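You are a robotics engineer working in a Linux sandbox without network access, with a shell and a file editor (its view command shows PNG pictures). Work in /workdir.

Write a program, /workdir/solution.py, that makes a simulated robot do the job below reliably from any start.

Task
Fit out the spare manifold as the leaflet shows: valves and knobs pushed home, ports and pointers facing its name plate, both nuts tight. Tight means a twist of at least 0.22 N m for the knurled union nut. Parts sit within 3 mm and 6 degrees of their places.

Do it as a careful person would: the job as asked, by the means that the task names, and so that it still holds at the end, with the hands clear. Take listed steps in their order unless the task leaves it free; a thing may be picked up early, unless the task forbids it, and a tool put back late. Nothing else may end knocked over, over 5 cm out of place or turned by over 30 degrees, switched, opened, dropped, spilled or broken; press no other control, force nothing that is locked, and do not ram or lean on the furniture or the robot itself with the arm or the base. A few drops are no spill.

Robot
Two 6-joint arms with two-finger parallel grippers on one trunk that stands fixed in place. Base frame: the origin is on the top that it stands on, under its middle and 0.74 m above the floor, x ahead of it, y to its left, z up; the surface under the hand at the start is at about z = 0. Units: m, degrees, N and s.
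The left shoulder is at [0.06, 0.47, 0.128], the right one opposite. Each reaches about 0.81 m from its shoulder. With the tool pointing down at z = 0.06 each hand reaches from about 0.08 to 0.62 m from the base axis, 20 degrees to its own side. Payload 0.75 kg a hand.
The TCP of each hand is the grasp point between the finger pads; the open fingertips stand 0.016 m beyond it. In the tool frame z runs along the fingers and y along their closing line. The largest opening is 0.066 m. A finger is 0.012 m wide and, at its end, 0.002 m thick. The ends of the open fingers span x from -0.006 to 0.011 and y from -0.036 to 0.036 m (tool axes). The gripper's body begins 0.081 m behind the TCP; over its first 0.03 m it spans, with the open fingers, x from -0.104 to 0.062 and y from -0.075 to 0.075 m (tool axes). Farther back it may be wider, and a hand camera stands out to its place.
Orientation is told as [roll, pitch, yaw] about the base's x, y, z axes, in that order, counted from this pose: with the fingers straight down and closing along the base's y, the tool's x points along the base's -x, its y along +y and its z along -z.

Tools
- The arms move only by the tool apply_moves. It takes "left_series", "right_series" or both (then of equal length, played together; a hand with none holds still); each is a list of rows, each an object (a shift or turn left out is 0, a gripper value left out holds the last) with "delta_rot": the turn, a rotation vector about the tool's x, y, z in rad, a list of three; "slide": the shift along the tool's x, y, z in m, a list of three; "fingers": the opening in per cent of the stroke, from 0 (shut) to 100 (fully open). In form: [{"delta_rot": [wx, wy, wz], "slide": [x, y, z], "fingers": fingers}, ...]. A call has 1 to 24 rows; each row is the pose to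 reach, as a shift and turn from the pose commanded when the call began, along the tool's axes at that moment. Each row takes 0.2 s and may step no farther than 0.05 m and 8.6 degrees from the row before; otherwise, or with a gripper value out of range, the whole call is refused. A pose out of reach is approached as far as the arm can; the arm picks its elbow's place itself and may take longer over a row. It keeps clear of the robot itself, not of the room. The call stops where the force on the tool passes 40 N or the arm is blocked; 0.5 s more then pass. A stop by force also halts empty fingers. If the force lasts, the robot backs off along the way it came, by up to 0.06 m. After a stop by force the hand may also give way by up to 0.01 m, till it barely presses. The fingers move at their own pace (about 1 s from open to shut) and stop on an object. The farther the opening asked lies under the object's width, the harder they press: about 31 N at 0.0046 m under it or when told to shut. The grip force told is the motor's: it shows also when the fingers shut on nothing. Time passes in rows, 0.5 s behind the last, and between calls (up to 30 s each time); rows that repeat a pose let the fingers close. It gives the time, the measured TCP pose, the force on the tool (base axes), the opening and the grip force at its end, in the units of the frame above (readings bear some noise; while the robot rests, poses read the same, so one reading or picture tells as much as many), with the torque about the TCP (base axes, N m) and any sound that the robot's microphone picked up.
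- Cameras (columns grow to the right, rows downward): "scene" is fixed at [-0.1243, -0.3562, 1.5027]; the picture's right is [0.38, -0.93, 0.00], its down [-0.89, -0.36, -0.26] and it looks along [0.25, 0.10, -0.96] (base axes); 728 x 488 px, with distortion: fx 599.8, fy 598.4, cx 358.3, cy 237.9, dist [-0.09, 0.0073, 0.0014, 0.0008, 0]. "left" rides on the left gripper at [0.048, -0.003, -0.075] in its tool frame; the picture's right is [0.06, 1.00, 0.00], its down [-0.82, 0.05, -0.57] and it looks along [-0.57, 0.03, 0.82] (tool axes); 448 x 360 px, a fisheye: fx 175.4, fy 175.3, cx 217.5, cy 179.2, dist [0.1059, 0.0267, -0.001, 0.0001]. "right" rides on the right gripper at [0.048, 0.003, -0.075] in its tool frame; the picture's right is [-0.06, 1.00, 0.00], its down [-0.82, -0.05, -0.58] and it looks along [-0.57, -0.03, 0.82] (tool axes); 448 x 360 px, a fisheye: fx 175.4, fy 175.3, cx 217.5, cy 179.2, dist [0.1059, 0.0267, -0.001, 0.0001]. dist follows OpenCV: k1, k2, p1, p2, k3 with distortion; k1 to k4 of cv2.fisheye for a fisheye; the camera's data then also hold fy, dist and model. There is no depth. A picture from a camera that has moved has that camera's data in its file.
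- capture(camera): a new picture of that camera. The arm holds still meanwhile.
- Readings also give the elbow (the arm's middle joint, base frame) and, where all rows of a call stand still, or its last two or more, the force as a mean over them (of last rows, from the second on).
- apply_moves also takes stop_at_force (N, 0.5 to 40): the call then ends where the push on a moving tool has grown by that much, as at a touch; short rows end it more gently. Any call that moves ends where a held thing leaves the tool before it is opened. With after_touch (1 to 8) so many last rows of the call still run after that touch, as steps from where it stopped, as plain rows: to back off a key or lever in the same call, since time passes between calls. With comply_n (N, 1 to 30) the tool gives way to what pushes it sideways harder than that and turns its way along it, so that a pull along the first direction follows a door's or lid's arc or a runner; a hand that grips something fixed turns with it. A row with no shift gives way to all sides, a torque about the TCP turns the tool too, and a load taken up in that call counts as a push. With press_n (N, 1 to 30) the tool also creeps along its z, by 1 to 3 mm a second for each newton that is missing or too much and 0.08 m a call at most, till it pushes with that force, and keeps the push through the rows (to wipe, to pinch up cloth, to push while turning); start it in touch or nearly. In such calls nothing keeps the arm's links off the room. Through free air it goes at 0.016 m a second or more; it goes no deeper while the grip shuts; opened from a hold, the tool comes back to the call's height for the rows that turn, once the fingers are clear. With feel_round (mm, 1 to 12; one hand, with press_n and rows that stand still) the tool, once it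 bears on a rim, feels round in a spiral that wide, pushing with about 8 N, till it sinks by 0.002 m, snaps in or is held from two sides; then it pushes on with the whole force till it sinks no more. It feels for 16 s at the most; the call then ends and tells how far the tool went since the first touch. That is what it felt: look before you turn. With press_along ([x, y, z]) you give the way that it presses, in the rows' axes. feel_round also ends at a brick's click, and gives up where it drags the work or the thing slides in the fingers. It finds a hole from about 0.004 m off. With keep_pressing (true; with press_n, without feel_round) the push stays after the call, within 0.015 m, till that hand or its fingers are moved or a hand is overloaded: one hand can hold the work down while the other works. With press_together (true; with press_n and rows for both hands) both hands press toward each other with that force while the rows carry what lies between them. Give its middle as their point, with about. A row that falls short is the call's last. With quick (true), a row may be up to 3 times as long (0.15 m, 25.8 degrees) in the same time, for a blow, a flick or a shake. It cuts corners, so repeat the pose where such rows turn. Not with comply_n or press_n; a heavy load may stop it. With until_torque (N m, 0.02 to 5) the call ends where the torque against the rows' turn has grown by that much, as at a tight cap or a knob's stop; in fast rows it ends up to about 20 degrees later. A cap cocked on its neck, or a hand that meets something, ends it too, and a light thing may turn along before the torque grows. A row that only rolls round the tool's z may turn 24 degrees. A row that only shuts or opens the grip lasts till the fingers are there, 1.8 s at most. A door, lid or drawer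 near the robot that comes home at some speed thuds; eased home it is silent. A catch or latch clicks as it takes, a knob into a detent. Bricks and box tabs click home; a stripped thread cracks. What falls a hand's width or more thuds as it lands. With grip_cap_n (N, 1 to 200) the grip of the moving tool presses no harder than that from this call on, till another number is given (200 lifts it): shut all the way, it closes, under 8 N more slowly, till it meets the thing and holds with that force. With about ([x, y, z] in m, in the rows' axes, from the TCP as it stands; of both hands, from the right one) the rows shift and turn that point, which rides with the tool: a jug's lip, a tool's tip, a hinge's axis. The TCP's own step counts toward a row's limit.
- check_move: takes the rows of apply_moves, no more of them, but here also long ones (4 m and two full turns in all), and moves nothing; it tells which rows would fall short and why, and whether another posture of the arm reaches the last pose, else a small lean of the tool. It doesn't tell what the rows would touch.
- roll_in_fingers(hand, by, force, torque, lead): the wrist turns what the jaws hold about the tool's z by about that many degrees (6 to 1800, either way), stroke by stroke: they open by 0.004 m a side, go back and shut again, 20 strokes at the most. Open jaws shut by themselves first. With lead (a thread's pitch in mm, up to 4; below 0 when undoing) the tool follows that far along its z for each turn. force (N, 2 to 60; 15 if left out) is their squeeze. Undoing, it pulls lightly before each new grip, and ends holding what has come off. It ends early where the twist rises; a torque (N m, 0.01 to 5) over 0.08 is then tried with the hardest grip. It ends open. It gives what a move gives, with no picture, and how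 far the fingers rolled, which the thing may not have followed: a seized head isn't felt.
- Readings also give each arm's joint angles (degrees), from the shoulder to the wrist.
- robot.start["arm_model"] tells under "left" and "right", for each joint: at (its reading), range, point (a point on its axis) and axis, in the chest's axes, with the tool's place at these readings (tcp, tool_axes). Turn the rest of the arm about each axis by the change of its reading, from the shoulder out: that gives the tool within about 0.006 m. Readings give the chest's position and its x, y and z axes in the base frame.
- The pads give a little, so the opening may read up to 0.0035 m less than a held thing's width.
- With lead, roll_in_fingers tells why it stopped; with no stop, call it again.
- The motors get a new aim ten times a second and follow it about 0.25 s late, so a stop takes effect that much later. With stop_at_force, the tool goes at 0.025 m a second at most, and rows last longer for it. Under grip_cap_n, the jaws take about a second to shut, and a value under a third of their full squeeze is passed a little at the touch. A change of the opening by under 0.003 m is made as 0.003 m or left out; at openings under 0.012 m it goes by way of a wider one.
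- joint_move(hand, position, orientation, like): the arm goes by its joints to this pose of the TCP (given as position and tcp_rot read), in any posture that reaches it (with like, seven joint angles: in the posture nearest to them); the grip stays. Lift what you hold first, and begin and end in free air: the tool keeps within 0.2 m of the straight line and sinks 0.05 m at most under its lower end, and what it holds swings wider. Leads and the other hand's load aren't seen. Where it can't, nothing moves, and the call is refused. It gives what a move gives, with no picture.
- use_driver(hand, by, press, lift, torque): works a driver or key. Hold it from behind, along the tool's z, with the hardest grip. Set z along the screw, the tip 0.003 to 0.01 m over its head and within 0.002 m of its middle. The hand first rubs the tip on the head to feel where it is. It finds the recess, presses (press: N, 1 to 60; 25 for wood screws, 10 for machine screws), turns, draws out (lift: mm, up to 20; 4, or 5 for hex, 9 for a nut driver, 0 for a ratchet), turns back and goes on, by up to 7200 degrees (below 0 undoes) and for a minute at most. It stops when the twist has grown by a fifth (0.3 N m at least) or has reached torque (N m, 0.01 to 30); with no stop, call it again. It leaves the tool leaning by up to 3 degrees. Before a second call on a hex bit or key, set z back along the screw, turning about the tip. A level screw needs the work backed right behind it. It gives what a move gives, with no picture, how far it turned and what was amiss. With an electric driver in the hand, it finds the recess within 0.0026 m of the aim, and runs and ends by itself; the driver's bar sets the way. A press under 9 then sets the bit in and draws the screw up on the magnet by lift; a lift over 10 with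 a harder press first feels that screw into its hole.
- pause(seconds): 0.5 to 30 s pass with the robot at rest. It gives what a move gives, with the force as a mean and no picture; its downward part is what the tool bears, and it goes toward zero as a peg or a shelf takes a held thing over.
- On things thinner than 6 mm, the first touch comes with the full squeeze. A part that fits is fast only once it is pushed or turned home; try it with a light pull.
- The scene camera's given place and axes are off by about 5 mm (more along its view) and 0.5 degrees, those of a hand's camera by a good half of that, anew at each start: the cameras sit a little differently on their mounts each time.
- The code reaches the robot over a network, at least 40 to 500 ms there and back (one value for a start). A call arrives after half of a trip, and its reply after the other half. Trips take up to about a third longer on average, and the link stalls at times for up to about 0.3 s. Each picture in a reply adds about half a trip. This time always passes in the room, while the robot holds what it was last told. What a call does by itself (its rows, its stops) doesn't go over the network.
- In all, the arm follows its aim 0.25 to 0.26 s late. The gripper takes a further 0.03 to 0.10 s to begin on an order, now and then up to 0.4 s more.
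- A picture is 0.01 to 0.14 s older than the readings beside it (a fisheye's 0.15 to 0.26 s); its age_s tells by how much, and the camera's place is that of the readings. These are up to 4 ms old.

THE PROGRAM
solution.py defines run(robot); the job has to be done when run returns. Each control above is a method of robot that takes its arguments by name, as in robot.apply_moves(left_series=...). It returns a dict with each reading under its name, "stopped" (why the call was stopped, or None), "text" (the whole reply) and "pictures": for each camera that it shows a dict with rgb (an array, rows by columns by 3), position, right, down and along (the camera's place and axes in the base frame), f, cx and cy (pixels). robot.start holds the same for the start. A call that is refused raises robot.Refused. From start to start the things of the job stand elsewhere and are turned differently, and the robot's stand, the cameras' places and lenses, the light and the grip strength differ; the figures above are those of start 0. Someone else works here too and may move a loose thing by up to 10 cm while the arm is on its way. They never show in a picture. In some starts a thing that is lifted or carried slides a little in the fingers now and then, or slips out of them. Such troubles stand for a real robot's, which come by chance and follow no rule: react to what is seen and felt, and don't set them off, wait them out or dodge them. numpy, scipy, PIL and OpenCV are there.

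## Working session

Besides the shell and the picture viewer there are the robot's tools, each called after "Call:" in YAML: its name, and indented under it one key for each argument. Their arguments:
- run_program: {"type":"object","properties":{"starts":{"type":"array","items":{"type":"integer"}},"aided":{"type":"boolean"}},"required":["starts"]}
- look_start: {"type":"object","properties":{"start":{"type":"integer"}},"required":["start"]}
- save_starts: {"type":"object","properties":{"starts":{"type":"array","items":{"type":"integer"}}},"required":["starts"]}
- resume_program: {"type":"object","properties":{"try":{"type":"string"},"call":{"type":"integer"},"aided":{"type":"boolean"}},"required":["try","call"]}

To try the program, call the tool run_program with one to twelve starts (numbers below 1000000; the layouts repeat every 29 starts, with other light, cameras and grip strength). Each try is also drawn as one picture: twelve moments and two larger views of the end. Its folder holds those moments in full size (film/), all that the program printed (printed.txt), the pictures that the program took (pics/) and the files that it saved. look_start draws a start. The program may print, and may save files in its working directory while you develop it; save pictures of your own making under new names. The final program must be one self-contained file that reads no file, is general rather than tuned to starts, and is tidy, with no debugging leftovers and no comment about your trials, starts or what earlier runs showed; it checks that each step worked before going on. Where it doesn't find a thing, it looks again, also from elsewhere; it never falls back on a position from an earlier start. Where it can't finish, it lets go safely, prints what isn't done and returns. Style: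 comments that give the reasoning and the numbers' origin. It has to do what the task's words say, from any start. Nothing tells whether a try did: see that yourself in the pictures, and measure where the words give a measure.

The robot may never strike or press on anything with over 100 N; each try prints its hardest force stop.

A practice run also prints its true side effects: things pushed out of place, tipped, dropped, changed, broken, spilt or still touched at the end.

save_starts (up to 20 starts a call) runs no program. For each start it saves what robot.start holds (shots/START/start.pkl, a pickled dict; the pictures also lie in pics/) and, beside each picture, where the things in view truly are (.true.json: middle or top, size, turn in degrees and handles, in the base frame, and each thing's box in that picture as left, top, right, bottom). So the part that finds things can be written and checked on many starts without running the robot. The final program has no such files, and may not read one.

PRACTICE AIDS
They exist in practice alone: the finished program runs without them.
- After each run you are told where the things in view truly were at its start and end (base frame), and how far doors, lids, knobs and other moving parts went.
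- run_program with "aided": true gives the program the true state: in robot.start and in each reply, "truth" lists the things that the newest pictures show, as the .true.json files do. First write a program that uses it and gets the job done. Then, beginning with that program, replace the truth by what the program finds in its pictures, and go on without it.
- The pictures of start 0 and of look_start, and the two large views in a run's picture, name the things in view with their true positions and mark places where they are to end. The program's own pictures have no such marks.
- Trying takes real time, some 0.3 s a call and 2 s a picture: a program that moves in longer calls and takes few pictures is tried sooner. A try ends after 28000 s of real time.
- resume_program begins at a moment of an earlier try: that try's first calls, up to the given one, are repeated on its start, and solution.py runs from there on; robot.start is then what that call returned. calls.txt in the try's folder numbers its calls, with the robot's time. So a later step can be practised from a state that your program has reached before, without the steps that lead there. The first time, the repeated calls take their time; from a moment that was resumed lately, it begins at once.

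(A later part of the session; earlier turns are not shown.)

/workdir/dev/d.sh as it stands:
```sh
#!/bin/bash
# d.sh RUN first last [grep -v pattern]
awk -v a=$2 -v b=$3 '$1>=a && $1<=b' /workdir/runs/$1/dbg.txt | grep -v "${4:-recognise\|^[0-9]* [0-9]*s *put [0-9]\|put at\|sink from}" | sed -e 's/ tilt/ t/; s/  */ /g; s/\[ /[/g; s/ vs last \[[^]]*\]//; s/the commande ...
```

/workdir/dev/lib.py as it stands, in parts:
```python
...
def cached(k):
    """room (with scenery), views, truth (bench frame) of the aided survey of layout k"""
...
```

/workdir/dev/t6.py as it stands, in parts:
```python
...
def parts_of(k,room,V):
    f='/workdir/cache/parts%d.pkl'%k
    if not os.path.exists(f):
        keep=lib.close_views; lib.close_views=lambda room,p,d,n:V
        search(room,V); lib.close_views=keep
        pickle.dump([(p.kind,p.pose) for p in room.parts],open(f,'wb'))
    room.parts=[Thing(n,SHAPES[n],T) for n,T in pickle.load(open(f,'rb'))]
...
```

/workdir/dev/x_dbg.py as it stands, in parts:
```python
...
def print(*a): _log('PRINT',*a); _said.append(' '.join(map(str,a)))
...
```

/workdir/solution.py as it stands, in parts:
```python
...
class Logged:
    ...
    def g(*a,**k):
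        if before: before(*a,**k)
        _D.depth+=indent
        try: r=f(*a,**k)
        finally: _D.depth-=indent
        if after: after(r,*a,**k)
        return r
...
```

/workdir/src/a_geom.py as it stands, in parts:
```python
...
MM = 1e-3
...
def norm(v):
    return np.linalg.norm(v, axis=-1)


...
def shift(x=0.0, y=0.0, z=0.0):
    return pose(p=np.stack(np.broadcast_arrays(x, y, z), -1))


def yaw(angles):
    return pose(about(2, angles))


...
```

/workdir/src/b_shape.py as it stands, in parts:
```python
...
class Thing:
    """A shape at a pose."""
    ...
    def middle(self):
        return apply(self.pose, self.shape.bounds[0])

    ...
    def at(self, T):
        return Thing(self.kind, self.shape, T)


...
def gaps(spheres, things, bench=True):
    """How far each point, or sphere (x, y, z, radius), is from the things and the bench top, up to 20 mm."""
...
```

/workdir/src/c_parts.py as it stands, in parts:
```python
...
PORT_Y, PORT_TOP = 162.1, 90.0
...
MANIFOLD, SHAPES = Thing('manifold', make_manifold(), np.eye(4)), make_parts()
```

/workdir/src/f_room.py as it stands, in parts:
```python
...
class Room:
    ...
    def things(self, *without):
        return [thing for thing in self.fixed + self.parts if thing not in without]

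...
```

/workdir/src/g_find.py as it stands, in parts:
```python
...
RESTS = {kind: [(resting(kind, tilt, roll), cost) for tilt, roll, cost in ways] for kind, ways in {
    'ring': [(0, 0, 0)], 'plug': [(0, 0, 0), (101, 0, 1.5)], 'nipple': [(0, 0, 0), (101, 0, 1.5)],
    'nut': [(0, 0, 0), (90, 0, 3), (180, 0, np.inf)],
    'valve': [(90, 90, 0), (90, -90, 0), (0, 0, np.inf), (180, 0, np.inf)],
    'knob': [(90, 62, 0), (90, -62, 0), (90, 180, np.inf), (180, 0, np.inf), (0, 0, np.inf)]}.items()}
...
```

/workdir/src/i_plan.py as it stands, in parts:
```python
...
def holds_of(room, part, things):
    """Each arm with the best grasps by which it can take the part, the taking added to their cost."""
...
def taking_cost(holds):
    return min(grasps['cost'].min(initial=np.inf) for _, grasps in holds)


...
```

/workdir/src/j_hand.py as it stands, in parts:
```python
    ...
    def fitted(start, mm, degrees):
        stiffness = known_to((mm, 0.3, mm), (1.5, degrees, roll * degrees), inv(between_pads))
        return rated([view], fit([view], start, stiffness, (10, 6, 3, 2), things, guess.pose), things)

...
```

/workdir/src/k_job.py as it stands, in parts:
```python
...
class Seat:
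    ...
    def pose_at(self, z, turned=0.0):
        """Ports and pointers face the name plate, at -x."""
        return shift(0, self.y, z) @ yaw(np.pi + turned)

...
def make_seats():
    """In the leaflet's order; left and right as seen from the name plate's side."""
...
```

View /workdir/runs/023_start30/film.png

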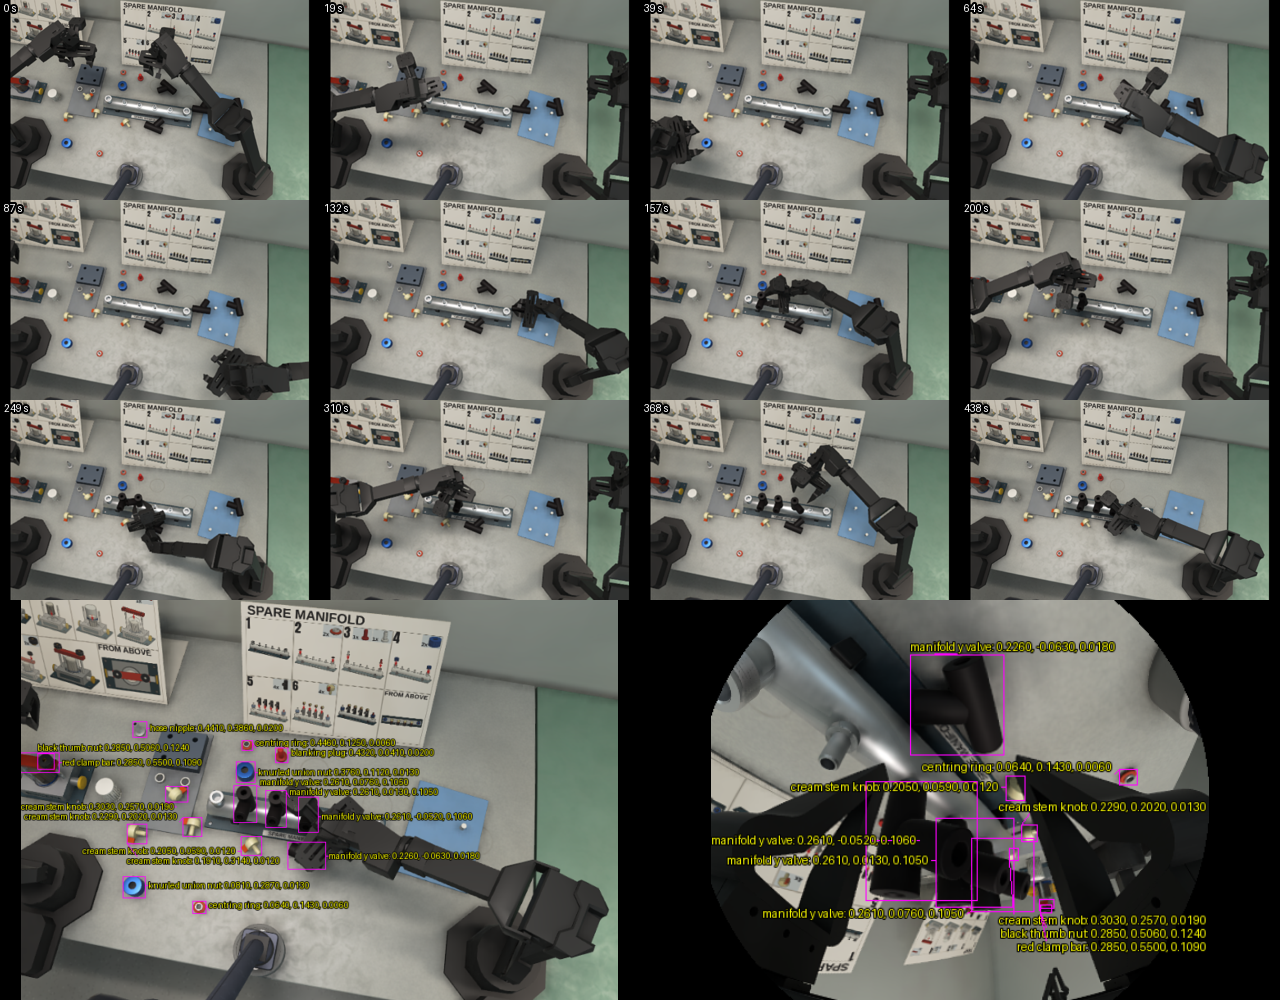

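```bash
cd /workdir; W=170 bash dev/d.sh 023_start30 221 232 'zzz'; cat dev/t6.py; cat dev/lib.py
```

```text
221 examine valve 3 z66.9 xy [-0.1 0.4] valve[-18.9 -32.2 105.9] t1 hd-180 s1.28(e0.67) axerr[0.1 -0.2 -0.1] tt1 dh0 2
221 == fasten valve 3 turned 0.0 True
221 == bring valve 4
224 recognise valve[-53.9 -42.4 17.7] t88 hd-13 s1.12(e0.65) err[0.1 0.6 -0.3] tt90 ty167
224 PRINT valve 4: no hand can take the valve and set it down
224 == bring valve 4
226 recognise valve[-54.1 -42.5 17.5] t88 hd-13 s1.10(e0.63) err[-0.1 0.5 -0.5] tt90 ty167
226 PRINT valve 4: no hand can take the valve and set it down
226 == bring valve 4
228 recognise valve[-53.9 -42.2 17.6] t88 hd-13 s1.08(e0.62) err[0.1 0.8 -0.4] tt90 ty167
228 PRINT valve 4: no hand can take the valve and set it down
228 == bring valve 4
230 recognise valve[-53.9 -42.4 17.6] t88 hd-13 s1.08(e0.62) err[0.1 0.6 -0.4] tt90 ty167
230 PRINT valve 4: no hand can take the valve and set it down
230 == bring valve 4
232 recognise valve[-54.1 -42.6 18.2] t88 hd-13 s1.05(e0.61) err[-0.1 0.4 0.2] tt90 ty167
232 PRINT valve 4: no hand can take the valve and set it down
232 == bring valve 4
"""kinematic dry run of the job on cached layouts, vision stubbed"""
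import lib
from lib import *
def parts_of(k,room,V):
    f='/workdir/cache/parts%d.pkl'%k
    if not os.path.exists(f):
        keep=lib.close_views; lib.close_views=lambda room,p,d,n:V
        search(room,V); lib.close_views=keep
        pickle.dump([(p.kind,p.pose) for p in room.parts],open(f,'wb'))
    room.parts=[Thing(n,SHAPES[n],T) for n,T in pickle.load(open(f,'rb'))]
def dry(k):
    room,V,tr=cached(k); parts_of(k,room,V); rob=room.link.robot; out=[]
    if missing(room):
        for t in tr:
            if NAMES.get(t['name'])=='nipple' and 'nipple' in missing(room): room.parts.append(Thing('nipple',SHAPES['nipple'],shift(*t['at'][:2],.004)))
    lib.friction=lambda q:(np.zeros(6),np.zeros(6))
    for a in room.arms: a.jump_to(PARKED)
    class FV:
        def __init__(s,arm): s.eye=(arm.tool@arm.mount)[:3,3]
    room.look=lambda arm:FV(arm)
    def refit_(views,part,*a,**k): p=part.at(part.pose); p.quality=1; return p
    lib.refit=refit_; lib.recognise=lambda v,g,o,e:refit_(v,e); lib.review=lambda *a:None; lib.sharpest=lambda v,*a:v
    lib.measure_load=lambda room,arm:None
    def take_(room,arm,part,grasp,views):
        rob.w=float(grasp['width']); G=grasp['pose']; lean=angle_between(-G[:3,2],EZ)/DEG
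        out.append('%s%s(%.0f,%.0f|h%.0f l%.0f c%.1f)'%(part.kind[:2],arm.name[0].upper(),*part.middle[:2]*1e3,grasp['band'][2,3]*1e3,lean,grasp['cost'])); TAKE(room,arm,part,grasp,views)
    def put_(room,arm,goals):
        g=present_grasp(arm); c=(goals.rate(arm,g,room.things())[:,0]); i=c.argmin(); p=arm.load; PUT(room,arm,goals)
        out[-1]+='>%.1f'%(c[i]-goals.costs[i])+('' if p.pose[2,3]>.06 else ' STAGE(%.0f,%.0f,%.1f)'%(*p.middle[:2]*1e3,goals.costs[i])); return p
    lib.take=take_; lib.put=put_
    am=Kin.apply_moves
    def moves(**o):
        r=am(rob,**o); rob.state['heard']='snap' if 'press_n' in o else None
        for h in('left','right'):
            if rob.state[h+'_width']==0: rob.state[h+'_width']=rob.w
            rob.state[h+'_ft_torque']=[0,0,.5]
        return r
    rob.apply_moves=moves
    seats=make_seats(); t=time.process_time(); lib.print=lambda s:out.append('!!'+s)
    work(room,seats)
    return out,[s.name for s in seats if not s.done],rob,time.process_time()-t
TAKE,PUT=lib.take,lib.put
if __name__=='__main__':
    for k in map(int,sys.argv[2:]):
        saved=dict(lib.__dict__); out,left,rob,t=dry(k); lib.__dict__.update(saved)
        import re
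        hard=[o for o in out if '!!' in o or 'STAGE' in o or max(float(x) for x in re.findall(r'(?:c|>)(\d+\.\d)',o))>4]
        print(k,'moves',len(out),'t %.0f calls %d cpu %.0f'%(rob.t,rob.calls,t),'LEFT' if left else '',left or '',' '.join(out if sys.argv[1]=='all' else hard[:12]),flush=True)
import sys,pickle,glob,json,time,os
sys.path.insert(0,'/workdir/dev')
for _f in sorted(glob.glob('/workdir/src/*.py')): exec(compile(open(_f).read(),_f,'exec'))
np.set_printoptions(precision=2,suppress=True,linewidth=200)
SU=spread_of(1,1)
def load_log(path):
    out=[]
    with open(path+'/log.pkl','rb') as f:
        while True:
            try: out.append(pickle.load(f))
            except EOFError: return out
def overlay(view,items,s=3,box=None,gamma=0.7,flip=False):
    im=(255*(view.rgb[...,::-1]/255.)**gamma).astype(np.uint8); im=cv2.resize(im,None,fx=s,fy=s,interpolation=cv2.INTER_CUBIC)
    for uv,col in items:
        for u in uv: cv2.circle(im,(int(round(((u[0]+.5)*s-.5)*16)),int(round(((u[1]+.5)*s-.5)*16))),12,col,-1,cv2.LINE_AA,4)
    if box is not None: im=im[int(max(0,box[1])*s):int(box[3]*s),int(max(0,box[0])*s):int(box[2]*s)]
    return im[::-1,::-1].copy() if flip else im
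def tile(ims,cols,size,path='/tmp/a.png',names=None):
    out=[]
    for i,im in enumerate(ims):
        o=np.zeros((size[1],size[0],3),np.uint8)
        if im.size:
            f=min(size[0]/im.shape[1],size[1]/im.shape[0]); im=cv2.resize(im,None,fx=f,fy=f,interpolation=cv2.INTER_AREA if f<1 else cv2.INTER_CUBIC)[:size[1],:size[0]]; o[:im.shape[0],:im.shape[1]]=im
        if names: cv2.putText(o,str(names[i]),(3,14),0,.45,(0,0,255),1,cv2.LINE_AA)
        out.append(o)
    while len(out)%cols: out.append(np.zeros_like(out[0]))
    cv2.imwrite(path,np.vstack([np.hstack(out[i:i+cols]) for i in range(0,len(out),cols)]))
class End(BaseException): pass
class Replay:
    """Plays a log back, whatever the program asks: moves return the readings before the next capture."""
    class Refused(Exception): pass
    def __init__(s,path): s.L=load_log(path); s.start=s.L[0][2]; s.i=1
    def __getattr__(s,n):
        def f(**k):
            if s.i>=len(s.L): raise End()
            m,kk,r=s.L[s.i][:3]
            if m!=n: raise End('diverged at %d: %s vs %s'%(s.i,n,m))
            s.i+=1; return r
        return f
class Kin:
    """A robot without physics or pictures, for trying the motion planning."""
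    class Refused(Exception): pass
    def __init__(s,start):
        s.start=start; s.state=dict(start); s.t=0; s.calls=0; s.aim={}
    def _set(s,h,T):
        s.aim[h]=T; R=T[:3,:3]@about(1,np.pi); s.state=dict(s.state)
        s.state[h+'_position']=T[:3,3]; s.state[h+'_tcp_rot']=np.array([np.arctan2(R[2,1],R[2,2]),-np.arcsin(R[2,0]),np.arctan2(R[1,0],R[0,0])])/DEG
        s.state['stopped']=None; s.state['text']=''; s.state['t']=s.t; return s.state
    def joint_move(s,hand,position,orientation,like=None): s.t+=3; a,b,c=np.array(orientation)*DEG; return s._set(hand,pose(about(2,c)@about(1,b)@about(0,a)@about(1,np.pi),position))
    def pause(s,seconds): s.t+=seconds; return s.state
    def capture(s,camera): return {'pictures':{camera:s.start['pictures'][camera]}}
    def apply_moves(s,left_series=None,right_series=None,**o):
        h='left' if left_series else 'right'; rows=left_series or right_series; s.t+=.2*len(rows)+.7; s.calls+=1; last=np.eye(4)
        for r in rows:
            T=nudged(np.eye(4),np.r_[r['slide'],r['delta_rot']]); d=step_between(last,T); last=T
            assert norm(d[:3])<=.05 and (norm(d[3:])<=8.6*DEG or norm(d[3:5])<1e-4 and abs(d[5])<24*DEG),d
            if 'fingers' in r: s.state[h+'_width']=r['fingers']*FULL_OPENING/100
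        return s._set(h,s.aim[h]@last)
NAMES={'centring ring':'ring','hose nipple':'nipple','blanking plug':'plug','manifold y valve':'valve','cream stem knob':'knob','knurled union nut':'nut'}
def truth_of(L,first=False):
    """all things that the log's replies named: {(name,centre): entry}"""
    out={}
    for n,k,r in (l[:3] for l in L):
        T=r.get('truth') or []
        for t in (T if isinstance(T,list) else T.get('things',[])): out[(t['name'],tuple(t['centre']))]=t
    return list(out.values())
def man_y(L):
    for t in truth_of(L):
        if t['name']=='new cartridge': return t['centre'][1]-.42
        if t['name']=='red clamp bar': return t['centre'][1]-.57
def survey_of(path):
    r=Replay(path); room=Room(r); views=survey(room); return room,views,r.L
def layout_path(k): return glob.glob('/workdir/runs/01[567]_start%d'%k)[0]
def cached(k):
    """room (with scenery), views, truth (bench frame) of the aided survey of layout k"""
    f='/workdir/cache/%d.pkl'%k
    if not os.path.exists(f):
        room,V,L=survey_of(layout_path(k)); find_scenery(room,V); sc=room.fixed[4:]; assert len(sc)==6; tr=truth_of(L); y=man_y(L)
        for t in tr: t['at']=np.array(t['centre'])-(.28,y,0)
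        arms=[(a.base,a.errors,a.sightings,a.mount,0) for a in room.arms]
        vs=[({'rgb':v.rgb,'f':v.focal[0],'fy':v.focal[1],'cx':v.centre[0],'cy':v.centre[1],'dist':v.dist,'model':'fisheye' if v.fisheye else 'x','right':v.pose[:3,0],'down':v.pose[:3,1],'along':v.pose[:3,2],'position':v.pose[:3,3]},v.clear,[(a.shape.cones,a.shape.marks,a.pose) for a in v.arms]) for v in V]
        os.makedirs('/workdir/cache',exist_ok=True); pickle.dump((L[0][2],arms,vs,[(s.pose,s.share) for s in sc],tr),open(f,'wb'))
    start,arms,vs,sc,tr=pickle.load(open(f,'rb')); room=Room(Kin(start)); V=[]
    for a,s in zip(room.arms,arms): a.base,a.errors,a.sightings,a.mount,_=s; a.jump_to(PARKED)
    for p,c,A in vs:
        v=View(p); v.clear=c; V.append(v)
        for cones,marks,T in A: s=Shape(40); s.cones=cones; s.marks=marks; v.arms.append(Thing('arm',s,T))
    room.fixed=[MANIFOLD,Thing('mast', Shape(20).lathe([(50, 0), (50, 45), (36, 70), (36, 900)]), room.arms[0].base)]+[a.foot() for a in room.arms]
    for (t,_),(T,sh) in zip(make_scenery(),sc): t=t.at(T); t.share=sh; room.fixed.append(t)
    return room,V,tr
def plan_view(room,extra=(),s=1000):
    im=np.full((int(.9*s),int(1.5*s),3),255,np.uint8)
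    px=lambda P:np.c_[(.75-P[:,1])*s,(.5-P[:,0])*s].astype(int)
    for t in room.things()+list(extra):
        col={'valve':(0,0,0),'nut':(255,0,0),'knob':(0,160,200),'ring':(0,0,255),'plug':(0,0,160),'nipple':(0,160,0)}.get(t.kind,(150,150,150))
        for u in px(apply(t.pose,t.shape.marks[:,:3])): cv2.circle(im,tuple(map(int,u)),1,col,-1)
    for a in room.arms: cv2.circle(im,tuple(map(int,px(a.shoulder[None,:3,3])[0])),int(.6*s),(200,200,255),1)
    return im
```

```bash
cd /workdir; export OMP_NUM_THREADS=1; cat > /tmp/t.py <<'E'
import sys; sys.path.insert(0,'/workdir/dev')
from t6 import *
room,V,tr=cached(1); parts_of(1,room,V)
seats=make_seats(); fitted=[Thing(s.kind, SHAPES[s.kind], s.pose_at(s.home)) for s in seats]
for p in room.parts:
    if norm(np.maximum(abs(p.middle[:2]) - (0, PORT_Y), 0)) < 0.13:
        print(p.kind,p.middle*1e3,[round(taking_cost(holds_of(room, p, room.things(p) + more)),1) for more in ([], fitted)])
p=[p for p in room.parts if p.kind=='valve' and p.middle[0]<0][0]
for dz in (-2,-1,0,1,2):
  for dx in (-1,0,1):
    q=p.at(shift(dx*MM,0,dz*MM)@p.pose); print(dz,dx,q.middle*1e3,[round(taking_cost(holds_of(room, q, room.things(p) + more)),1) for more in ([], fitted[6:9],fitted)])
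E
python /tmp/t.py
```

```text
valve [109.02 -62.17  14.83] [np.float64(0.3), np.float64(0.3)]
valve [  74.48 -371.3    19.46] [np.float64(0.5), np.float64(0.5)]
valve [  59.01 -228.42   19.75] [np.float64(0.3), np.float64(0.3)]
valve [-53.4  -43.15  15.55] [np.float64(0.8), np.float64(inf)]
nut [ 96.54 131.88  11.69] [np.float64(0.0), np.float64(0.0)]
knob [-51.64 220.77  13.43] [np.float64(1.9), np.float64(1.9)]
knob [ 22.37 277.41  18.35] [np.float64(1.3), np.float64(1.3)]
knob [-75.19  78.99  10.36] [np.float64(1.3), np.float64(2.5)]
knob [-88.66 334.67  11.02] [np.float64(1.4), np.float64(1.4)]
-2 -1 [-54.4  -43.15  13.55] [np.float64(1.3), np.float64(inf), np.float64(inf)]
-2 0 [-53.4  -43.15  13.55] [np.float64(1.4), np.float64(inf), np.float64(inf)]
-2 1 [-52.4  -43.15  13.55] [np.float64(1.6), np.float64(inf), np.float64(inf)]
-1 -1 [-54.4  -43.15  14.55] [np.float64(1.1), np.float64(inf), np.float64(inf)]
-1 0 [-53.4  -43.15  14.55] [np.float64(1.1), np.float64(inf), np.float64(inf)]
-1 1 [-52.4  -43.15  14.55] [np.float64(1.1), np.float64(inf), np.float64(inf)]
0 -1 [-54.4  -43.15  15.55] [np.float64(0.8), np.float64(inf), np.float64(inf)]
0 0 [-53.4  -43.15  15.55] [np.float64(0.8), np.float64(inf), np.float64(inf)]
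0 1 [-52.4  -43.15  15.55] [np.float64(0.8), np.float64(inf), np.float64(inf)]
1 -1 [-54.4  -43.15  16.55] [np.float64(0.5), np.float64(4.2), np.float64(4.2)]
1 0 [-53.4  -43.15  16.55] [np.float64(0.5), np.float64(3.7), np.float64(3.7)]
1 1 [-52.4  -43.15  16.55] [np.float64(0.7), np.float64(3.3), np.float64(3.3)]
2 -1 [-54.4  -43.15  17.55] [np.float64(0.4), np.float64(3.1), np.float64(3.1)]
2 0 [-53.4  -43.15  17.55] [np.float64(0.4), np.float64(3.1), np.float64(3.1)]
2 1 [-52.4  -43.15  17.55] [np.float64(0.6), np.float64(3.2), np.float64(3.2)]
```

```bash
cd /workdir; export OMP_NUM_THREADS=1; sed -n 1,256p src/g_find.py
```

```text
# ---------------------------------------------------------------------------------------------
# Finding loose parts: guesses from a map of the bench, then a fit of each guess to the pictures.
# ---------------------------------------------------------------------------------------------

COUNTS = {'valve': 4, 'nut': 2, 'knob': 4, 'plug': 1, 'ring': 2, 'nipple': 1}
SURE = {'valve': 0.5, 'nut': 0.42, 'knob': 0.33, 'plug': 0.48, 'ring': 0.42, 'nipple': 0.46}
CELL = 2 * MM                                  # of the map
LEVELS = (12 * MM, 40 * MM)                    # the middles of lying parts, and of standing or raised ones


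def grounded(part):
    """The part's pose with its middle over the origin and its lowest point on the bench."""
    return shift(*-part.middle[:2], -apply(part.pose, part.shape.marks[:, :3])[:, 2].min()) @ part.pose


def resting(kind, tilt, roll):
    """An upright knob rests on its head, with its stem in a hole."""
    T = grounded(Thing(kind, SHAPES[kind], pitch(tilt * DEG) @ yaw(roll * DEG)))
    return shift(z=-STEM_LENGTH * MM * (kind == 'knob' and not tilt)) @ T


# The ways in which each part can rest: its axis' tilt and its roll about that axis, in degrees,
# and what it costs to put it down so, since it might roll or topple.
RESTS = {kind: [(resting(kind, tilt, roll), cost) for tilt, roll, cost in ways] for kind, ways in {
    'ring': [(0, 0, 0)], 'plug': [(0, 0, 0), (101, 0, 1.5)], 'nipple': [(0, 0, 0), (101, 0, 1.5)],
    'nut': [(0, 0, 0), (90, 0, 3), (180, 0, np.inf)],
    'valve': [(90, 90, 0), (90, -90, 0), (0, 0, np.inf), (180, 0, np.inf)],
    'knob': [(90, 62, 0), (90, -62, 0), (90, 180, np.inf), (180, 0, np.inf), (0, 0, np.inf)]}.items()}


def is_round(kind):
    return kind not in ('valve', 'knob')


@functools.cache
def templates(kind):
    """For each rest and every 15 degrees: the pose, and for each paint a kernel that matches it on the map."""
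    shape = SHAPES[kind]
    half = int(norm(shape.bounds[1]) / CELL) + 4
    cells = np.dstack([*np.mgrid[-half:half + 1, -half:half + 1] * CELL, np.zeros((2 * half + 1,) * 2)])
    made = []
    for rest, _ in RESTS[kind]:
        eye = apply(inv(rest), EZ)
        seen = shape.paints_seen(eye, unit(apply(inv(rest), cells.reshape(-1, 3)) - eye)).reshape(cells.shape[:2])
        kernels = {}
        for paint in set(seen[seen > STEEL]) or {STEEL}:
            inside = (seen == paint).astype(np.float32)
            around = cv2.dilate(inside, cv2.getStructuringElement(cv2.MORPH_ELLIPSE, (9, 9)))
            around -= cv2.dilate(inside, np.ones((3, 3)))
            # The knob's small pointer shows less surely than its body.
            weight = 1 if kind != 'knob' else 0.35 if paint == RED else 0.65
            kernels[paint] = weight * (inside / inside.sum() - around / around.sum())
        for degrees in range(0, 1 if is_round(kind) and abs(rest[2, 2]) > 0.99 else 360, 15):
            M = cv2.getRotationMatrix2D((half, half), degrees, 1)
            made.append((yaw(degrees * DEG) @ rest, {paint: cv2.warpAffine(k, M, k.shape) for paint, k in kernels.items()}))
    return made


def open_to_level(view, level, things):
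    """1 for the pixels whose rays come down to that level unhindered."""
    rows, columns = view.clear.shape
    uv = np.dstack(np.meshgrid(np.arange(1.5, columns, 4), np.arange(1.5, rows, 4)))
    rays = view.rays(uv.reshape(-1, 2))
    depths = first_hits([*things, *view.arms], view.eye, rays, 2 * MM)
    free = view.eye[2] + np.minimum(depths, 9) * rays[:, 2] < level
    return view.clear * cv2.resize(free.reshape(uv.shape[:2]).astype(np.uint8), (columns, rows), interpolation=cv2.INTER_NEAREST)


def widened(mask, cells):
    return cv2.dilate(mask.astype(np.uint8), cv2.getStructuringElement(cv2.MORPH_ELLIPSE, (2 * cells + 1,) * 2)) > 0


class BenchMap:
    """The paints of several views, laid onto one level; the layer for steel holds fine contrast."""

    def __init__(self, views, low, high, level, things):
        x, y = np.meshgrid(*(np.arange(a, b, CELL) for a, b in zip(low, high)), indexing='ij')
        self.points = np.dstack([x, y, np.full(x.shape, level)]).astype(np.float32)
        self.paints, self.seen = np.zeros((5, *x.shape), np.float32), np.zeros(x.shape, np.float32)
        for view in views:
            sight = self.points - view.eye.astype(np.float32)
            squares = np.einsum('ijk,ijk->ij', sight, sight)
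            steep = np.nonzero((sight[..., 2] ** 2 > 0.3 * squares) & (sight @ view.pose[:3, 2] > 0))
            uv = view.project(self.points[steep])
            # Near and steep views count most; the latter show a tall thing where it stands.
            weight = sample(open_to_level(view, level, things), uv, cv2.INTER_NEAREST) * (sight[steep][:, 2] ** 2 / squares[steep]) ** 3
            weight *= (view.focal[0] / 500) ** 2 / squares[steep]
            gx, gy, gain = view.slopes()
            contrast = np.sqrt((gx * gx + gy * gy) @ np.full(3, 1 / 3, np.float32)) * gain
            steel = ramp(contrast, 3, 10) * cv2.erode(view.paints[STEEL], np.ones((5, 5)))
            for layer, image in zip(self.paints, (steel, *view.paints[1:])):
                layer[steep] += weight * sample(image, uv) / 255
            self.seen[steep] += weight
        self.paints /= self.seen + 0.01
        # The outlines of the known things have contrast too; the manifold's plate has lettering, and is dark itself.
        outlines = self.cells(np.vstack([apply(thing.pose, thing.shape.marks[:, :3]) for thing in things if thing.kind == 'board']
                                        + [np.zeros((0, 3))]))
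        plate = (abs(x) < 0.047) & (abs(y) < 0.198)
        self.paints[STEEL, widened(outlines, 3) | widened(self.seen < 0.01, 5) | widened(plate, 2)] = 0
        self.paints[DARK, plate] *= level > LEVELS[0]
        self.taken = np.zeros(x.shape, bool)
        for thing in things:
            if thing.kind in SHAPES:
                self.erase(thing)

    def cells(self, points):
        """A mask of the cells under these points."""
        edges = (np.arange(n + 1) * CELL + low - CELL / 2 for n, low in zip(self.seen.shape, self.points[0, 0]))
        return np.histogram2d(points[:, 0], points[:, 1], list(edges))[0] > 0

    def erase(self, part):
        covered = widened(self.cells(part.skin), 3)
        self.taken |= covered
        self.paints[STEEL, widened(covered, 3)] = 0
        for paint in set(part.shape.skin[:, 3].astype(int)):
            self.paints[paint, covered] = 0

    def guesses(self, kinds):
        """The places that look most like one of those parts, one by one; for each, a few unlike poses."""
        made = [(kind, *template) for kind in kinds for template in templates(kind)]
        scores = [sum(cv2.filter2D(self.paints[paint], -1, kernel) for paint, kernel in kernels.items()).astype(np.float16)
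                  for _, _, kernels in made]
        best = np.zeros(self.seen.shape, np.float32)
        for score in scores:
            np.maximum(best, score, out=best)
        while (best := best * ~self.taken).max() > 0.1:          # parts score from 0.15 on
            i, j = np.unravel_index(best.argmax(), best.shape)
            near = np.s_[max(i - 4, 0):i + 5, max(j - 4, 0):j + 5]
            found = []
            for k in np.argsort([-score[near].max() for score in scores]):
                kind, T = made[k][0], shift(*self.points[near].reshape(-1, 3)[scores[k][near].argmax(), :2]) @ made[k][1]
                axes, like = [2] if is_round(kind) else [0, 2], [guess.pose for guess in found if guess.kind == kind]
                # A standing part is always worth a try: seen from the side, it is smeared on the map.
                if (len(like) < 4 or abs(T[2, 2]) > 0.99 and is_round(kind)) and all(
                        angle_between(T[:3, axes].T, other[:3, axes].T).max() > 35 * DEG for other in like):
                    found.append(Thing(kind, SHAPES[kind], T))
            yield found
            cv2.circle(best, (int(j), int(i)), 14 if 'valve' in kinds else 10, 0, -1)


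def visible(view, part, others):
    """The share of the part that nothing hides from the view."""
    points = part.skin[::5]
    shown = view.shows(view.project(points)) & ((points - view.eye) @ view.pose[:3, 2] > 0)
    return np.mean(shown & ~hidden([*others, *view.arms], view.eye, points)) if shown.any() else 0.0


def sharpest(views, part, others, count=3):
    """The views that show the part largest and most of it."""
    sizes = [view.focal[0] / norm(part.middle - view.eye) for view in views]
    rated = [(size * visible(view, part, others) ** 2, view) for size, view in zip(sizes, views) if size > 350]
    rated.sort(key=lambda pair: -pair[0])
    return [view for rating, view in rated[:count] if rating > max(150, 0.4 * rated[0][0])]


def colour_match(view, part, others):
    """How well the paints in and round the part's outline agree with the picture (0 to 1)."""
    corners = view.project(part.skin)
    low, high = corners.min(0) - 5, corners.max(0) + 5
    step = max(1.0, (high - low).max() / 40)
    uv = np.dstack(np.meshgrid(*(np.arange(a, b, step) for a, b in zip(low, high))))
    rays = view.rays(uv.reshape(-1, 2))
    seen = part.shape.paints_seen(apply(inv(part.pose), view.eye), rays @ part.pose[:3, :3]).reshape(uv.shape[:2])
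    depths = first_hits([*others, *view.arms], view.eye, rays, MM).reshape(seen.shape)
    usable = view.shows(uv) & (depths > norm(part.middle - view.eye))
    # Beside the part, a paint may as well belong to a neighbour.
    beside = cv2.dilate((seen >= 0).astype(np.uint8), np.ones((7, 7))) > 0
    beside &= (seen >= 0) | (view.eye[2] + np.minimum(depths, 9) * rays[:, 2].reshape(seen.shape) < 0)
    agree, total = 0.0, 1e-6
    for paint in set(seen[seen > STEEL]) or {STEEL}:
        shown, meant = view.paint_at(paint, uv), seen == paint
        area = usable & (meant if paint == STEEL else beside)
        # A ring's steel middle is all that tells it from a plug's flange.
        bare = 1 - ramp(shown[area & (seen == STEEL) & ~meant].sum() / ((area & (seen == STEEL)).sum() + 1), 0.4, 0.9)
        agree, total = agree + bare * shown[area & meant].sum(), total + np.maximum(shown, meant)[area].sum()
    return agree / total


def rated(views, part, others):
    """The fitted part with its quality: how well both its edges and its paints match the views."""
    part.quality = part.share * np.mean([colour_match(view, part, others) for view in views] or [0])
    return part


def refit(views, part, others, mm, degrees, reaches=(6, 3, 2)):
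    """The part fitted to the views, from a pose that is known so well."""
    rolled = np.diag(spread_of(0, (0, 0, 15 * (part.kind == 'knob'))) ** 2)
    stiffness = np.linalg.inv(np.linalg.inv(loosely(part, mm, degrees)) + rolled)
    part = rated(views, fit(views, part, stiffness, reaches, others), others)
    if part.kind == 'ring' and part.pose[2, 2] < 0:            # both its sides are alike
        part.pose = part.pose @ pitch(np.pi)
    return part


def at_rest(part, things):
    """The part in the nearest of its rests, on the bench or on the board or block that lies under most of it."""
    up = part.pose[2, :3]
    rests = np.array([rest for rest, _ in RESTS[part.kind]])
    # A knob lies at any roll at which its pointer keeps off the bench.
    if is_round(part.kind) or part.kind == 'knob' and up[0] > -0.45:
        rests = rests @ yaw(heading(rests[:, 2]) - heading(up))
    rest = rests[np.argmax(rests[:, 2, :3] @ up)]
    rested = part.at(pose(part.pose[:3, :3] @ swing(rest[2, :3], up), rest[2, 3] * EZ))
    rested.pose[:2, 3] = (part.middle - rested.middle)[:2]
    heights = np.arange(0, 0.032, 0.5 * MM)
    solid = gaps(rested.skin[::4, None] * (1, 1, 0) + heights[:, None] * EZ, [t for t in things if t.kind not in SHAPES]) < 0
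    rested.pose[2, 3] += np.median(np.where(solid[:, -1], 0, (solid * heights).max(1)))
    return rested


def sureness(part):
    """1 for a fit that is just good enough to be trusted."""
    return part.quality / SURE[part.kind]


def shaken(views, guess, others):
    """Fits that begin well away from the guess."""
    tries = sweep(views, guess, shift(*guess.middle), spread_of((7, 7, 3), 16), others, 2000) if views else []
    return [refit(views, part, others, 4, 10, (4, 3, 2)) for part in tries[:3]]


def recognise(views, guesses, others, earlier=None):
    """The best fit of the guesses, which all lie at one place, and of an earlier fit."""
    guesses = [at_rest(guess, others) for guess in guesses + [earlier] * bool(earlier)]
    views = sharpest(views, earlier or guesses[0], others)
    fitted = []

    def add_resting(part):
        fitted.append(refit(views, at_rest(part, others), others, (5, 5, 1), (2, 2, 12)))

    def add_leaning(part):
        """Only a part that touches something, or was put so, can be out of its rests; such a fit has to be clearly the better one."""
        if part is earlier or gaps(part.skin, others, bench=False).min() < 4 * MM:
            fitted.append(refit(views, part, others, 4, 10))
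            fitted[-1].quality *= 0.95

    def best():
        return max(fitted, key=lambda part: sureness(part) * possible(part, others))

    for guess in guesses:
        add_resting(guess)
    for part in [best()] + [earlier] * bool(earlier):
        add_leaning(part)
    for guess in [None, *guesses, None]:
        if 0.3 < sureness(best()) < 1.05:
            for part in shaken(views, guess or best(), others):
                add_resting(part)
                add_leaning(part)
    return best()


def possible(part, others):
    """Whether the part, as fitted, keeps out of the bench and the others; a knob's stem may stand in a hole."""
    solid = part.shape.skin[:, 2] >= 0 if part.kind == 'knob' else slice(None)
    depths = np.minimum(gaps(part.skin, others, bench=False), part.skin[:, 2] + 2 * MM)[solid]
    return np.mean(depths < -2 * MM) < 0.12
```

```bash
cd /workdir; export OMP_NUM_THREADS=1; cat src/h_survey.py; sed -n 120,240p src/b_shape.py
```

```text
# ---------------------------------------------------------------------------------------------
# The survey: where the manifold stands, how far the arms' readings are off, and what lies around.
# ---------------------------------------------------------------------------------------------

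def find_manifold(view):
    """The manifold in the scene camera's picture; it is searched across all that both hands can reach."""
    fitted = []
    for x, y in itertools.product((0.24, 0.32), np.arange(-0.3, 0.3, 0.06)):
        guess = MANIFOLD.at(shift(x, y))
        if view.shows(view.project(guess.middle)):
            guess = sweep([view], guess, guess.pose, spread_of((28, 24, 12), (0.3, 0.3, 4)), count=1000)[0]
            fitted.append(fit([view], guess, known_to((30, 30, 8), (0.4, 0.4, 5)), (4, 2, 2)))
    return best_of(fitted)


def find_bench(room):
    """Park the arms, find the manifold and set up the bench frame; gives the scene camera's view."""
    for arm in room.arms:
        arm.jump_to(PARKED)
    for _ in range(3):
        room.link.call('pause', seconds=0.5)
        view = View(room.link.picture('scene'))
        view.arms = [arm.body(with_hand=True) for arm in room.arms]
        seen = find_manifold(view)
        if seen.share > 0.45:
            break
    else:
        raise Trouble('the manifold was not found')
    base = inv(shift(*seen.pose[:2, 3]) @ yaw(heading(seen.pose[:3, 0])))
    for arm in room.arms:
        arm.base = base
    view.pose = inv(seen.pose) @ view.pose
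    view.arms = [arm.body(with_hand=True) for arm in room.arms]
    mast = Thing('mast', Shape(20).lathe([(50, 0), (50, 45), (36, 70), (36, 900)]), base)
    room.fixed = [MANIFOLD, mast] + [arm.foot() for arm in room.arms]
    return view


def calibration_views(room, arm):
    """Look at the manifold's nearer half from five sides."""
    views = []
    for y, slant in ((0.1, 0), (0.14, 30), (0.05, 30), (0.12, 40), (0.08, 20)):
        view = room.look_at(np.array([0, arm.side * y, 0.09]), 0.22, [arm], views, slant * DEG)
        views += [view] if view else []
    return views


def bench_views(room, arm, distance, xs, ys, slant=0.0):
    """Look down on this arm's side of the bench, patch by patch in a zigzag."""
    views = []
    for column, y in enumerate(np.array(ys) * arm.side):
        for x in xs[::(-1) ** column]:
            point = np.array([x, y, 0])
            ways = [norm(point - a.shoulder[:3, 3]) for a in (arm, room.other(arm))]
            tall = [thing for thing in room.fixed if thing.kind in ('mast', 'arm', 'leaflet')]
            if (y or ways[0] <= ways[1]) and gaps(point + 0.015 * EZ, tall) > 0:
                views.append(room.look_at(point, distance, [arm], slant=slant))
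    return [view for view in views if view]


def survey(room):
    views = [find_bench(room)]
    # Nothing on the bench reaches up to the hands if they keep out of this, even 30 mm off their readings.
    unexplored = Shape().bulk((-400, -900, 0), (600, 1200, 160)).bulk((280, -900, 0), (600, 1200, 300))
    room.fixed.append(Thing('unexplored', unexplored, np.eye(4)))
    for arm in room.arms:
        own = calibration_views(room, arm) + bench_views(room, arm, 0.3, (-0.19, 0, 0.17), (0, 0.22, 0.44))
        for view in own:
            arm.place_camera(view)
        views += own
    room.fixed.pop()
    return views


def find_scenery(room, views):
    """Boards, leaflets and the like, each fitted to the four views that show most of it; if need be, the search widens."""
    for thing, (x, y, degrees) in make_scenery():
        shown = sorted(views, key=lambda view: -len(Edges(view, thing, room.fixed, gap=7.0).points))[:4]
        fitted = []
        for wider, count in ((1, 6000), (2.5, 30000)):
            spread = spread_of((x * wider, y * wider, 0.5), (0.1, 0.1, degrees * wider))
            fitted += [fit(shown, guess, loosely(guess, (8, 8, 1.5), (0.3, 0.3, 3)), (5, 3, 2), room.fixed)
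                       for guess in sweep(shown, thing, shift(*thing.middle), spread, room.fixed, count)[:4]]
            if best_of(fitted).share > 0.5:
                break
        if best_of(fitted).share > 0.4:
            room.fixed.append(best_of(fitted))


def missing(room, kinds=COUNTS):
    """Those of the kinds of which not all parts are known."""
    known = [part.kind for part in room.parts + [arm.load for arm in room.arms if arm.load]]
    return [kind for kind in kinds if known.count(kind) < COUNTS[kind]]


def close_views(room, point, distance, count):
    views = []
    for slant in (10, 30, 30)[:count]:
        view = room.look_at(point, distance, unlike=views, slant=slant * DEG)
        views += [view] if view else []
    return views


def search(room, views, low=(-0.32, -0.6), high=(0.38, 0.62)):
    """Find the missing parts in that area of these views; a doubtful place is looked at more closely."""
    maps = {}

    def accept(part, least):
        if sureness(part) > least and missing(room, [part.kind]) and possible(part, room.things()):
            room.parts.append(part)
            for bench in maps.values():
                bench.erase(part)
            return True
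        return False

    for kinds in (['valve'], ['nut'], ['knob'], ['plug', 'ring'], ['nipple']):
        doubtful = []
        for n, level in enumerate(LEVELS):
            if not missing(room, kinds):
                break
            if level not in maps:
                maps[level] = BenchMap(views, low, high, level, room.things())
            for guesses in maps[level].guesses(missing(room, kinds)):
                part = recognise(views, guesses, room.things())
                if not accept(part, 1):
                    doubtful.append((part, guesses))
                if not missing(room, kinds) or len(doubtful) >= 5 * (n + 1):
                    break
        for part, guesses in sorted(doubtful, key=lambda pair: -sureness(pair[0]))[:4]:
            if missing(room, kinds) and sureness(part) > 0.4 and possible(part, room.things()):
                close = close_views(room, part.middle, 0.19, 2)
                accept(recognise(close, guesses, room.things(), part), 0.85)


def search_near(room, point):
    """Look for missing parts round this place; one that someone has moved is within 0.1 m."""
    point = point * (1, 1, 0)
    search(room, close_views(room, point, 0.25, 3), point[:2] - 0.17, point[:2] + 0.17)


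def search_again(room):
    """Go over the whole bench anew, each time from other places and at another slant."""
    dx, dy, slant = ((0, 0.1, 0), (0.06, 0, 12 * DEG), (-0.03, 0.05, 24 * DEG))[room.searches]
    room.searches += 1
    xs, ys = np.array([-0.24, -0.09, 0.09, 0.24]) + dx, np.array([0, 0.18, 0.36]) + dy
    arms = sorted(room.arms, key=lambda arm: arm is not room.working)
    search(room, [view for arm in arms for view in bench_views(room, arm, 0.25, xs, ys, slant)])
            entry = np.maximum((middle - half).max(1), 0)
            found.append(np.where(entry < (middle + half).min(1), entry, np.inf))
        return np.column_stack(found)

    def paints_seen(self, eye, directions):
        """The paint that each ray meets first; -1 for a miss."""
        depths = self.depths(eye, directions)
        paints = np.r_[self.cones[:, -1], self.boxes[:, -1]].astype(int)
        return np.where(np.isfinite(depths.min(1)), paints[depths.argmin(1)], -1)

    def distances(self, points):
        """How far each point lies outside each frustum and box (below 0: inside)."""
        R, origin, r0, z0, r1, z1, _ = self._frusta()
        x, y, z = (points @ R[:, :, i].T - np.sum(origin * R[:, :, i], 1) for i in range(3))
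        out, up, dr, dz = np.sqrt(x * x + y * y) - r0, z - z0, r1 - r0, z1 - z0
        along = np.clip((out * dr + up * dz) / (dr * dr + dz * dz), 0, 1)
        aside, past = out - along * dr, np.maximum(-up, up - dz)
        to_side, to_end = aside ** 2 + (up - along * dz) ** 2, np.maximum(out - dr * (2 * up > dz), 0) ** 2 + past ** 2
        found = [np.sqrt(np.minimum(to_side, to_end)) * np.where((aside < 0) & (past < 0), -1, 1)]
        for box in self.boxes:
            beyond = abs(points - box[:3]) - box[3:6]
            found.append(norm(np.maximum(beyond, 0)) + np.minimum(beyond.max(1), 0))
        return np.column_stack(found)

    def bounds(self):
        """The middle and the half sizes of a box round the shape."""
        middles, halves = self.boxes[:, :3], self.boxes[:, 3:6]
        points = np.vstack([self.marks[:, :3], middles - halves, middles + halves])
        return (points.min(0) + points.max(0)) / 2, np.ptp(points, axis=0) / 2

    def skin(self):
        """Points spread over the shape's surface, some 7 mm apart, each with its paint."""
        found = []
        for R, origin, r0, z0, r1, z1, paint in zip(*self._frusta()):
            for part in np.linspace(0, 1, int((z1 - z0) / (9 * MM)) + 2):
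                r, z = r0 + part * (r1 - r0), z0 + part * (z1 - z0)
                found += [(*(origin + R @ (r * np.cos(phi), r * np.sin(phi), z)), paint) for phi in np.arange(12) * 30 * DEG]
        for box in self.boxes:
            found += [(*(box[:3] + box[3:6] * signs), box[6]) for signs in itertools.product((-1, 0, 1), repeat=3)]
        found = np.array(found)
        found = found[self.distances(found[:, :3]).min(1) > -0.5 * MM]
        return found[np.unique(np.round(found[:, :3] / (4 * MM)), axis=0, return_index=True)[1]]


class Squashed(Shape):
    """A shape as it looks when pressed to that share of its width, along a direction through a point."""

    def __init__(self, shape, point, direction, share):
        vars(self).update(vars(shape))
        A = np.eye(3) - (1 - share) * np.outer(direction, direction)
        self.press = pose(A, point - A @ point)
        self.undo = np.linalg.inv(self.press)

    def edges(self, eye):
        points, tangents, outward, paint = super().edges(apply(self.undo, eye))
        return apply(self.press, points), tangents @ self.press[:3, :3], outward, paint

    def depths(self, eye, directions, grow=0.0):
        return super().depths(apply(self.undo, eye), directions @ self.undo[:3, :3], grow)


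class Thing:
    """A shape at a pose."""

    def __init__(self, kind, shape, T):
        self.kind, self.shape, self.pose = kind, shape, T
        self.failed = []                       # the tool's turns in the grasps that went wrong where it lies
        self.troubles, self.looked_after = 0, False

    @property
    def middle(self):
        return apply(self.pose, self.shape.bounds[0])

    @property
    def radius(self):
        return norm(self.shape.bounds[1])

    @property
    def skin(self):
        return apply(self.pose, self.shape.skin[:, :3])

    def at(self, T):
        return Thing(self.kind, self.shape, T)


def first_hits(things, eye, rays, grow=0.0):
    """How far along each ray the nearest of the things lies; inf where it meets none."""
    found = np.full(len(rays), np.inf)
    for thing in things:
        way, radius = thing.middle - eye, thing.radius + 2 * abs(grow)
        near = np.flatnonzero(way @ way - np.maximum(rays @ way, 0) ** 2 < radius ** 2)
        if len(near):
            R = thing.pose[:3, :3]
            depths = thing.shape.depths((eye - thing.pose[:3, 3]) @ R, rays[near] @ R, grow)
            found[near] = np.minimum(found[near], depths.min(1, initial=np.inf))
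    return found


def hidden(things, eye, points, grow=0.0):
    """Which of the points the things hide from the eye."""
    return first_hits(things, eye, unit(points - eye), grow) < norm(points - eye) - 0.8 * MM


def gaps(spheres, things, bench=True):
    """How far each point, or sphere (x, y, z, radius), is from the things and the bench top, up to 20 mm."""
    flat = spheres.reshape(-1, spheres.shape[-1])
    centres, radii = np.ascontiguousarray(flat[:, :3]), flat[:, 3:].sum(1)
    found = np.minimum(centres[:, 2] - radii if bench else np.ones(len(flat)), 20 * MM)
    for thing in things:
        middle, half = thing.shape.bounds
        R, origin = thing.pose[:3, :3], thing.pose[:3, 3]
        near = np.arange(len(flat))
        for axis in (2, 0, 1):
            along = centres[near] @ R[:, axis] - origin @ R[:, axis]
            near = near[abs(along - middle[axis]) - half[axis] - radii[near] < found[near]]
        if len(near):
            distances = thing.shape.distances((centres[near] - origin) @ R).min(1)
            found[near] = np.minimum(found[near], distances - radii[near])
    return found.reshape(spheres.shape[:-1])
```

```bash
cd /workdir; export OMP_NUM_THREADS=1; cat > /tmp/t.py <<'E'
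import sys; sys.path.insert(0,'/workdir/dev')
from t6 import *
k=int(sys.argv[1])
room,V,tr=cached(k); room.parts=[]
seats=make_seats(); fitted=[Thing(s.kind, SHAPES[s.kind], s.pose_at(s.home)) for s in seats]
rng=np.random.default_rng(0)
for kind,fit_ in (('knob',fitted[:13]),('valve',fitted[:9])):
    res=[]
    while len(res)<120:
        rest=RESTS[kind][rng.integers(2)][0]
        p=Thing(kind,SHAPES[kind],shift(rng.uniform(-.11,.11),rng.uniform(-.2,.2))@yaw(rng.uniform(-3.14,3.14))@rest)
        if gaps(p.skin,[t for t in room.things() if t.kind!='manifold'],bench=False).min()<0: continue
        if gaps(p.skin,[MANIFOLD],bench=False).min()<0: 
            p.pose=shift(z=.005)@p.pose
            if gaps(p.skin,[MANIFOLD],bench=False).min()<0: continue
        res.append((*p.middle[:2]*1e3,*[taking_cost(holds_of(room,p,room.things()+m)) for m in ([],fit_)]))
    res=np.array(res); print(kind,'inf now',np.isinf(res[:,2]).sum(),'inf later',np.isinf(res[:,3]).sum(),'later>4',(res[:,3]>4).sum())
    print(res[np.isinf(res[:,3])].round(0).tolist())
E
python /tmp/t.py 1 & python /tmp/t.py 3 > /tmp/o3; wait; cat /tmp/o3
```

```text
knob inf now 0 inf later 3 later>4 7
[[-97.0, -66.0, 1.0, inf], [-85.0, 68.0, 1.0, inf], [-50.0, -46.0, 3.0, inf]]
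valve inf now 0 inf later 0 later>4 2
[]
knob inf now 0 inf later 3 later>4 7
[[-82.0, -171.0, 2.0, inf], [-83.0, -169.0, 1.0, inf], [-103.0, -174.0, 2.0, inf]]
valve inf now 0 inf later 2 later>4 3
[[-92.0, -158.0, 2.0, inf], [-104.0, -141.0, 2.0, inf]]
```

```bash
cd /workdir; export OMP_NUM_THREADS=1; cat > /tmp/t.py <<'E'
import sys; sys.path.insert(0,'/workdir/dev')
from t6 import *
seats=make_seats(); fitted=[Thing(s.kind, SHAPES[s.kind], s.pose_at(s.home)) for s in seats]
for k in range(int(sys.argv[1]),29,2):
  room,V,tr=cached(k); parts_of(k,room,V)
  for p in room.parts:
    if norm(np.maximum(abs(p.middle[:2]) - (0, PORT_Y), 0)) < 0.13:
      for dz in (0,2):
        q=p.at(shift(z=dz*MM)@p.pose)
        c=[np.sort(np.concatenate([g['cost'] for _,g in holds_of(room, q, room.things(p) + more)]+[np.full(20,np.inf)]))[[0,3,7,15]] for more in ([], fitted)]
        if c[1][2]>4 or c[1][0]>c[0][0]+1.5: print(k,dz,p.kind,(p.middle*1e3).round(),c[0].round(1),c[1].round(1))
E
python /tmp/t.py 0 > /tmp/o0 & python /tmp/t.py 1 > /tmp/o3; wait; sort -n /tmp/o0 /tmp/o3
```

```text
0 0 nipple [-79.  96.  10.] [1.1 1.5 1.7 2.2] [ 4. inf inf inf]
0 2 nipple [-79.  96.  10.] [0.8 0.9 1.1 1.4] [2.2 5.7 inf inf]
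1 0 knob [-75.  79.  10.] [1.3 1.7 1.9 2.1] [2.5 3.6 7.6 inf]
1 0 valve [-53. -43.  16.] [0.8 1.2 1.5 1.8] [inf inf inf inf]
1 2 knob [-75.  79.  10.] [1.3 1.6 1.8 2. ] [2.4 3.1 7.1 inf]
1 2 valve [-53. -43.  16.] [0.4 1.  1.1 1.4] [3.1 inf inf inf]
4 0 nut [-50.  23.  12.] [0.7 0.9 1.1 1.1] [3.3 inf inf inf]
4 2 nut [-50.  23.  12.] [0.3 0.3 0.7 0.7] [4.1 inf inf inf]
5 0 knob [69. 20. 11.] [2.1 2.2 2.5 4.8] [2.2 2.6 4.1 inf]
6 0 knob [-66.  65.  12.] [0.7 1.1 1.3 1.8] [2.3 3.4 5.1 inf]
6 0 plug [-71. 174.   9.] [1.2 1.9 2.4 inf] [1.2 2.3 inf inf]
6 2 knob [-66.  65.  12.] [0.4 0.7 1.3 1.6] [2.1 2.8 3.4 inf]
8 0 plug [79. 59. 10.] [1.  1.4 1.9 3.1] [1.1 3.  7.  inf]
11 0 knob [-80.  -6.  11.] [2.1 2.4 3.  3.8] [inf inf inf inf]
11 0 knob [-81.  -7.  11.] [2.7 2.9 3.4 4.1] [inf inf inf inf]
11 2 knob [-80.  -6.  11.] [2.  2.2 2.7 3. ] [inf inf inf inf]
11 2 knob [-81.  -7.  11.] [2.9 3.1 3.4 3.7] [ 5. inf inf inf]
12 0 ring [-53.  79.   7.] [0.9 1.  1.3 1.4] [2.1 inf inf inf]
12 2 ring [-53.  79.   7.] [0.4 0.5 0.7 0.7] [1.2 inf inf inf]
15 0 knob [-49. 111.  17.] [1.9 1.9 2.  2.2] [2.5 3.6 inf inf]
15 2 knob [-49. 111.  17.] [1.9 1.9 2.  2.2] [2.5 3.6 inf inf]
16 0 knob [-97.  53.  11.] [0.8 1.2 1.3 1.6] [2.2 inf inf inf]
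16 2 knob [-97.  53.  11.] [0.4 0.7 1.1 1.4] [2.1 4.5 inf inf]
21 0 valve [-79. -59.  15.] [0.3 0.9 1.2 1.4] [2.6 4.3 inf inf]
21 2 valve [-79. -59.  15.] [0.3 0.8 0.9 1.2] [2.2 2.6 2.9 4.3]
22 0 knob [  8. 224.  12.] [0.6 1.4 2.2 2.9] [2.3 2.8 3.6 inf]
22 0 ring [ 54. 116.   7.] [1.  1.  1.5 2.8] [2.2 3.  inf inf]
26 2 knob [-111.  116.   12.] [0.4 0.6 0.9 1.4] [1.9 2.3 3.  4.1]
27 0 plug [-41. -80.  25.] [0.  0.3 0.4 0.7] [2.  3.8 inf inf]
27 2 plug [-41. -80.  25.] [0.  0.3 0.4 0.6] [2.  5.5 inf inf]
```

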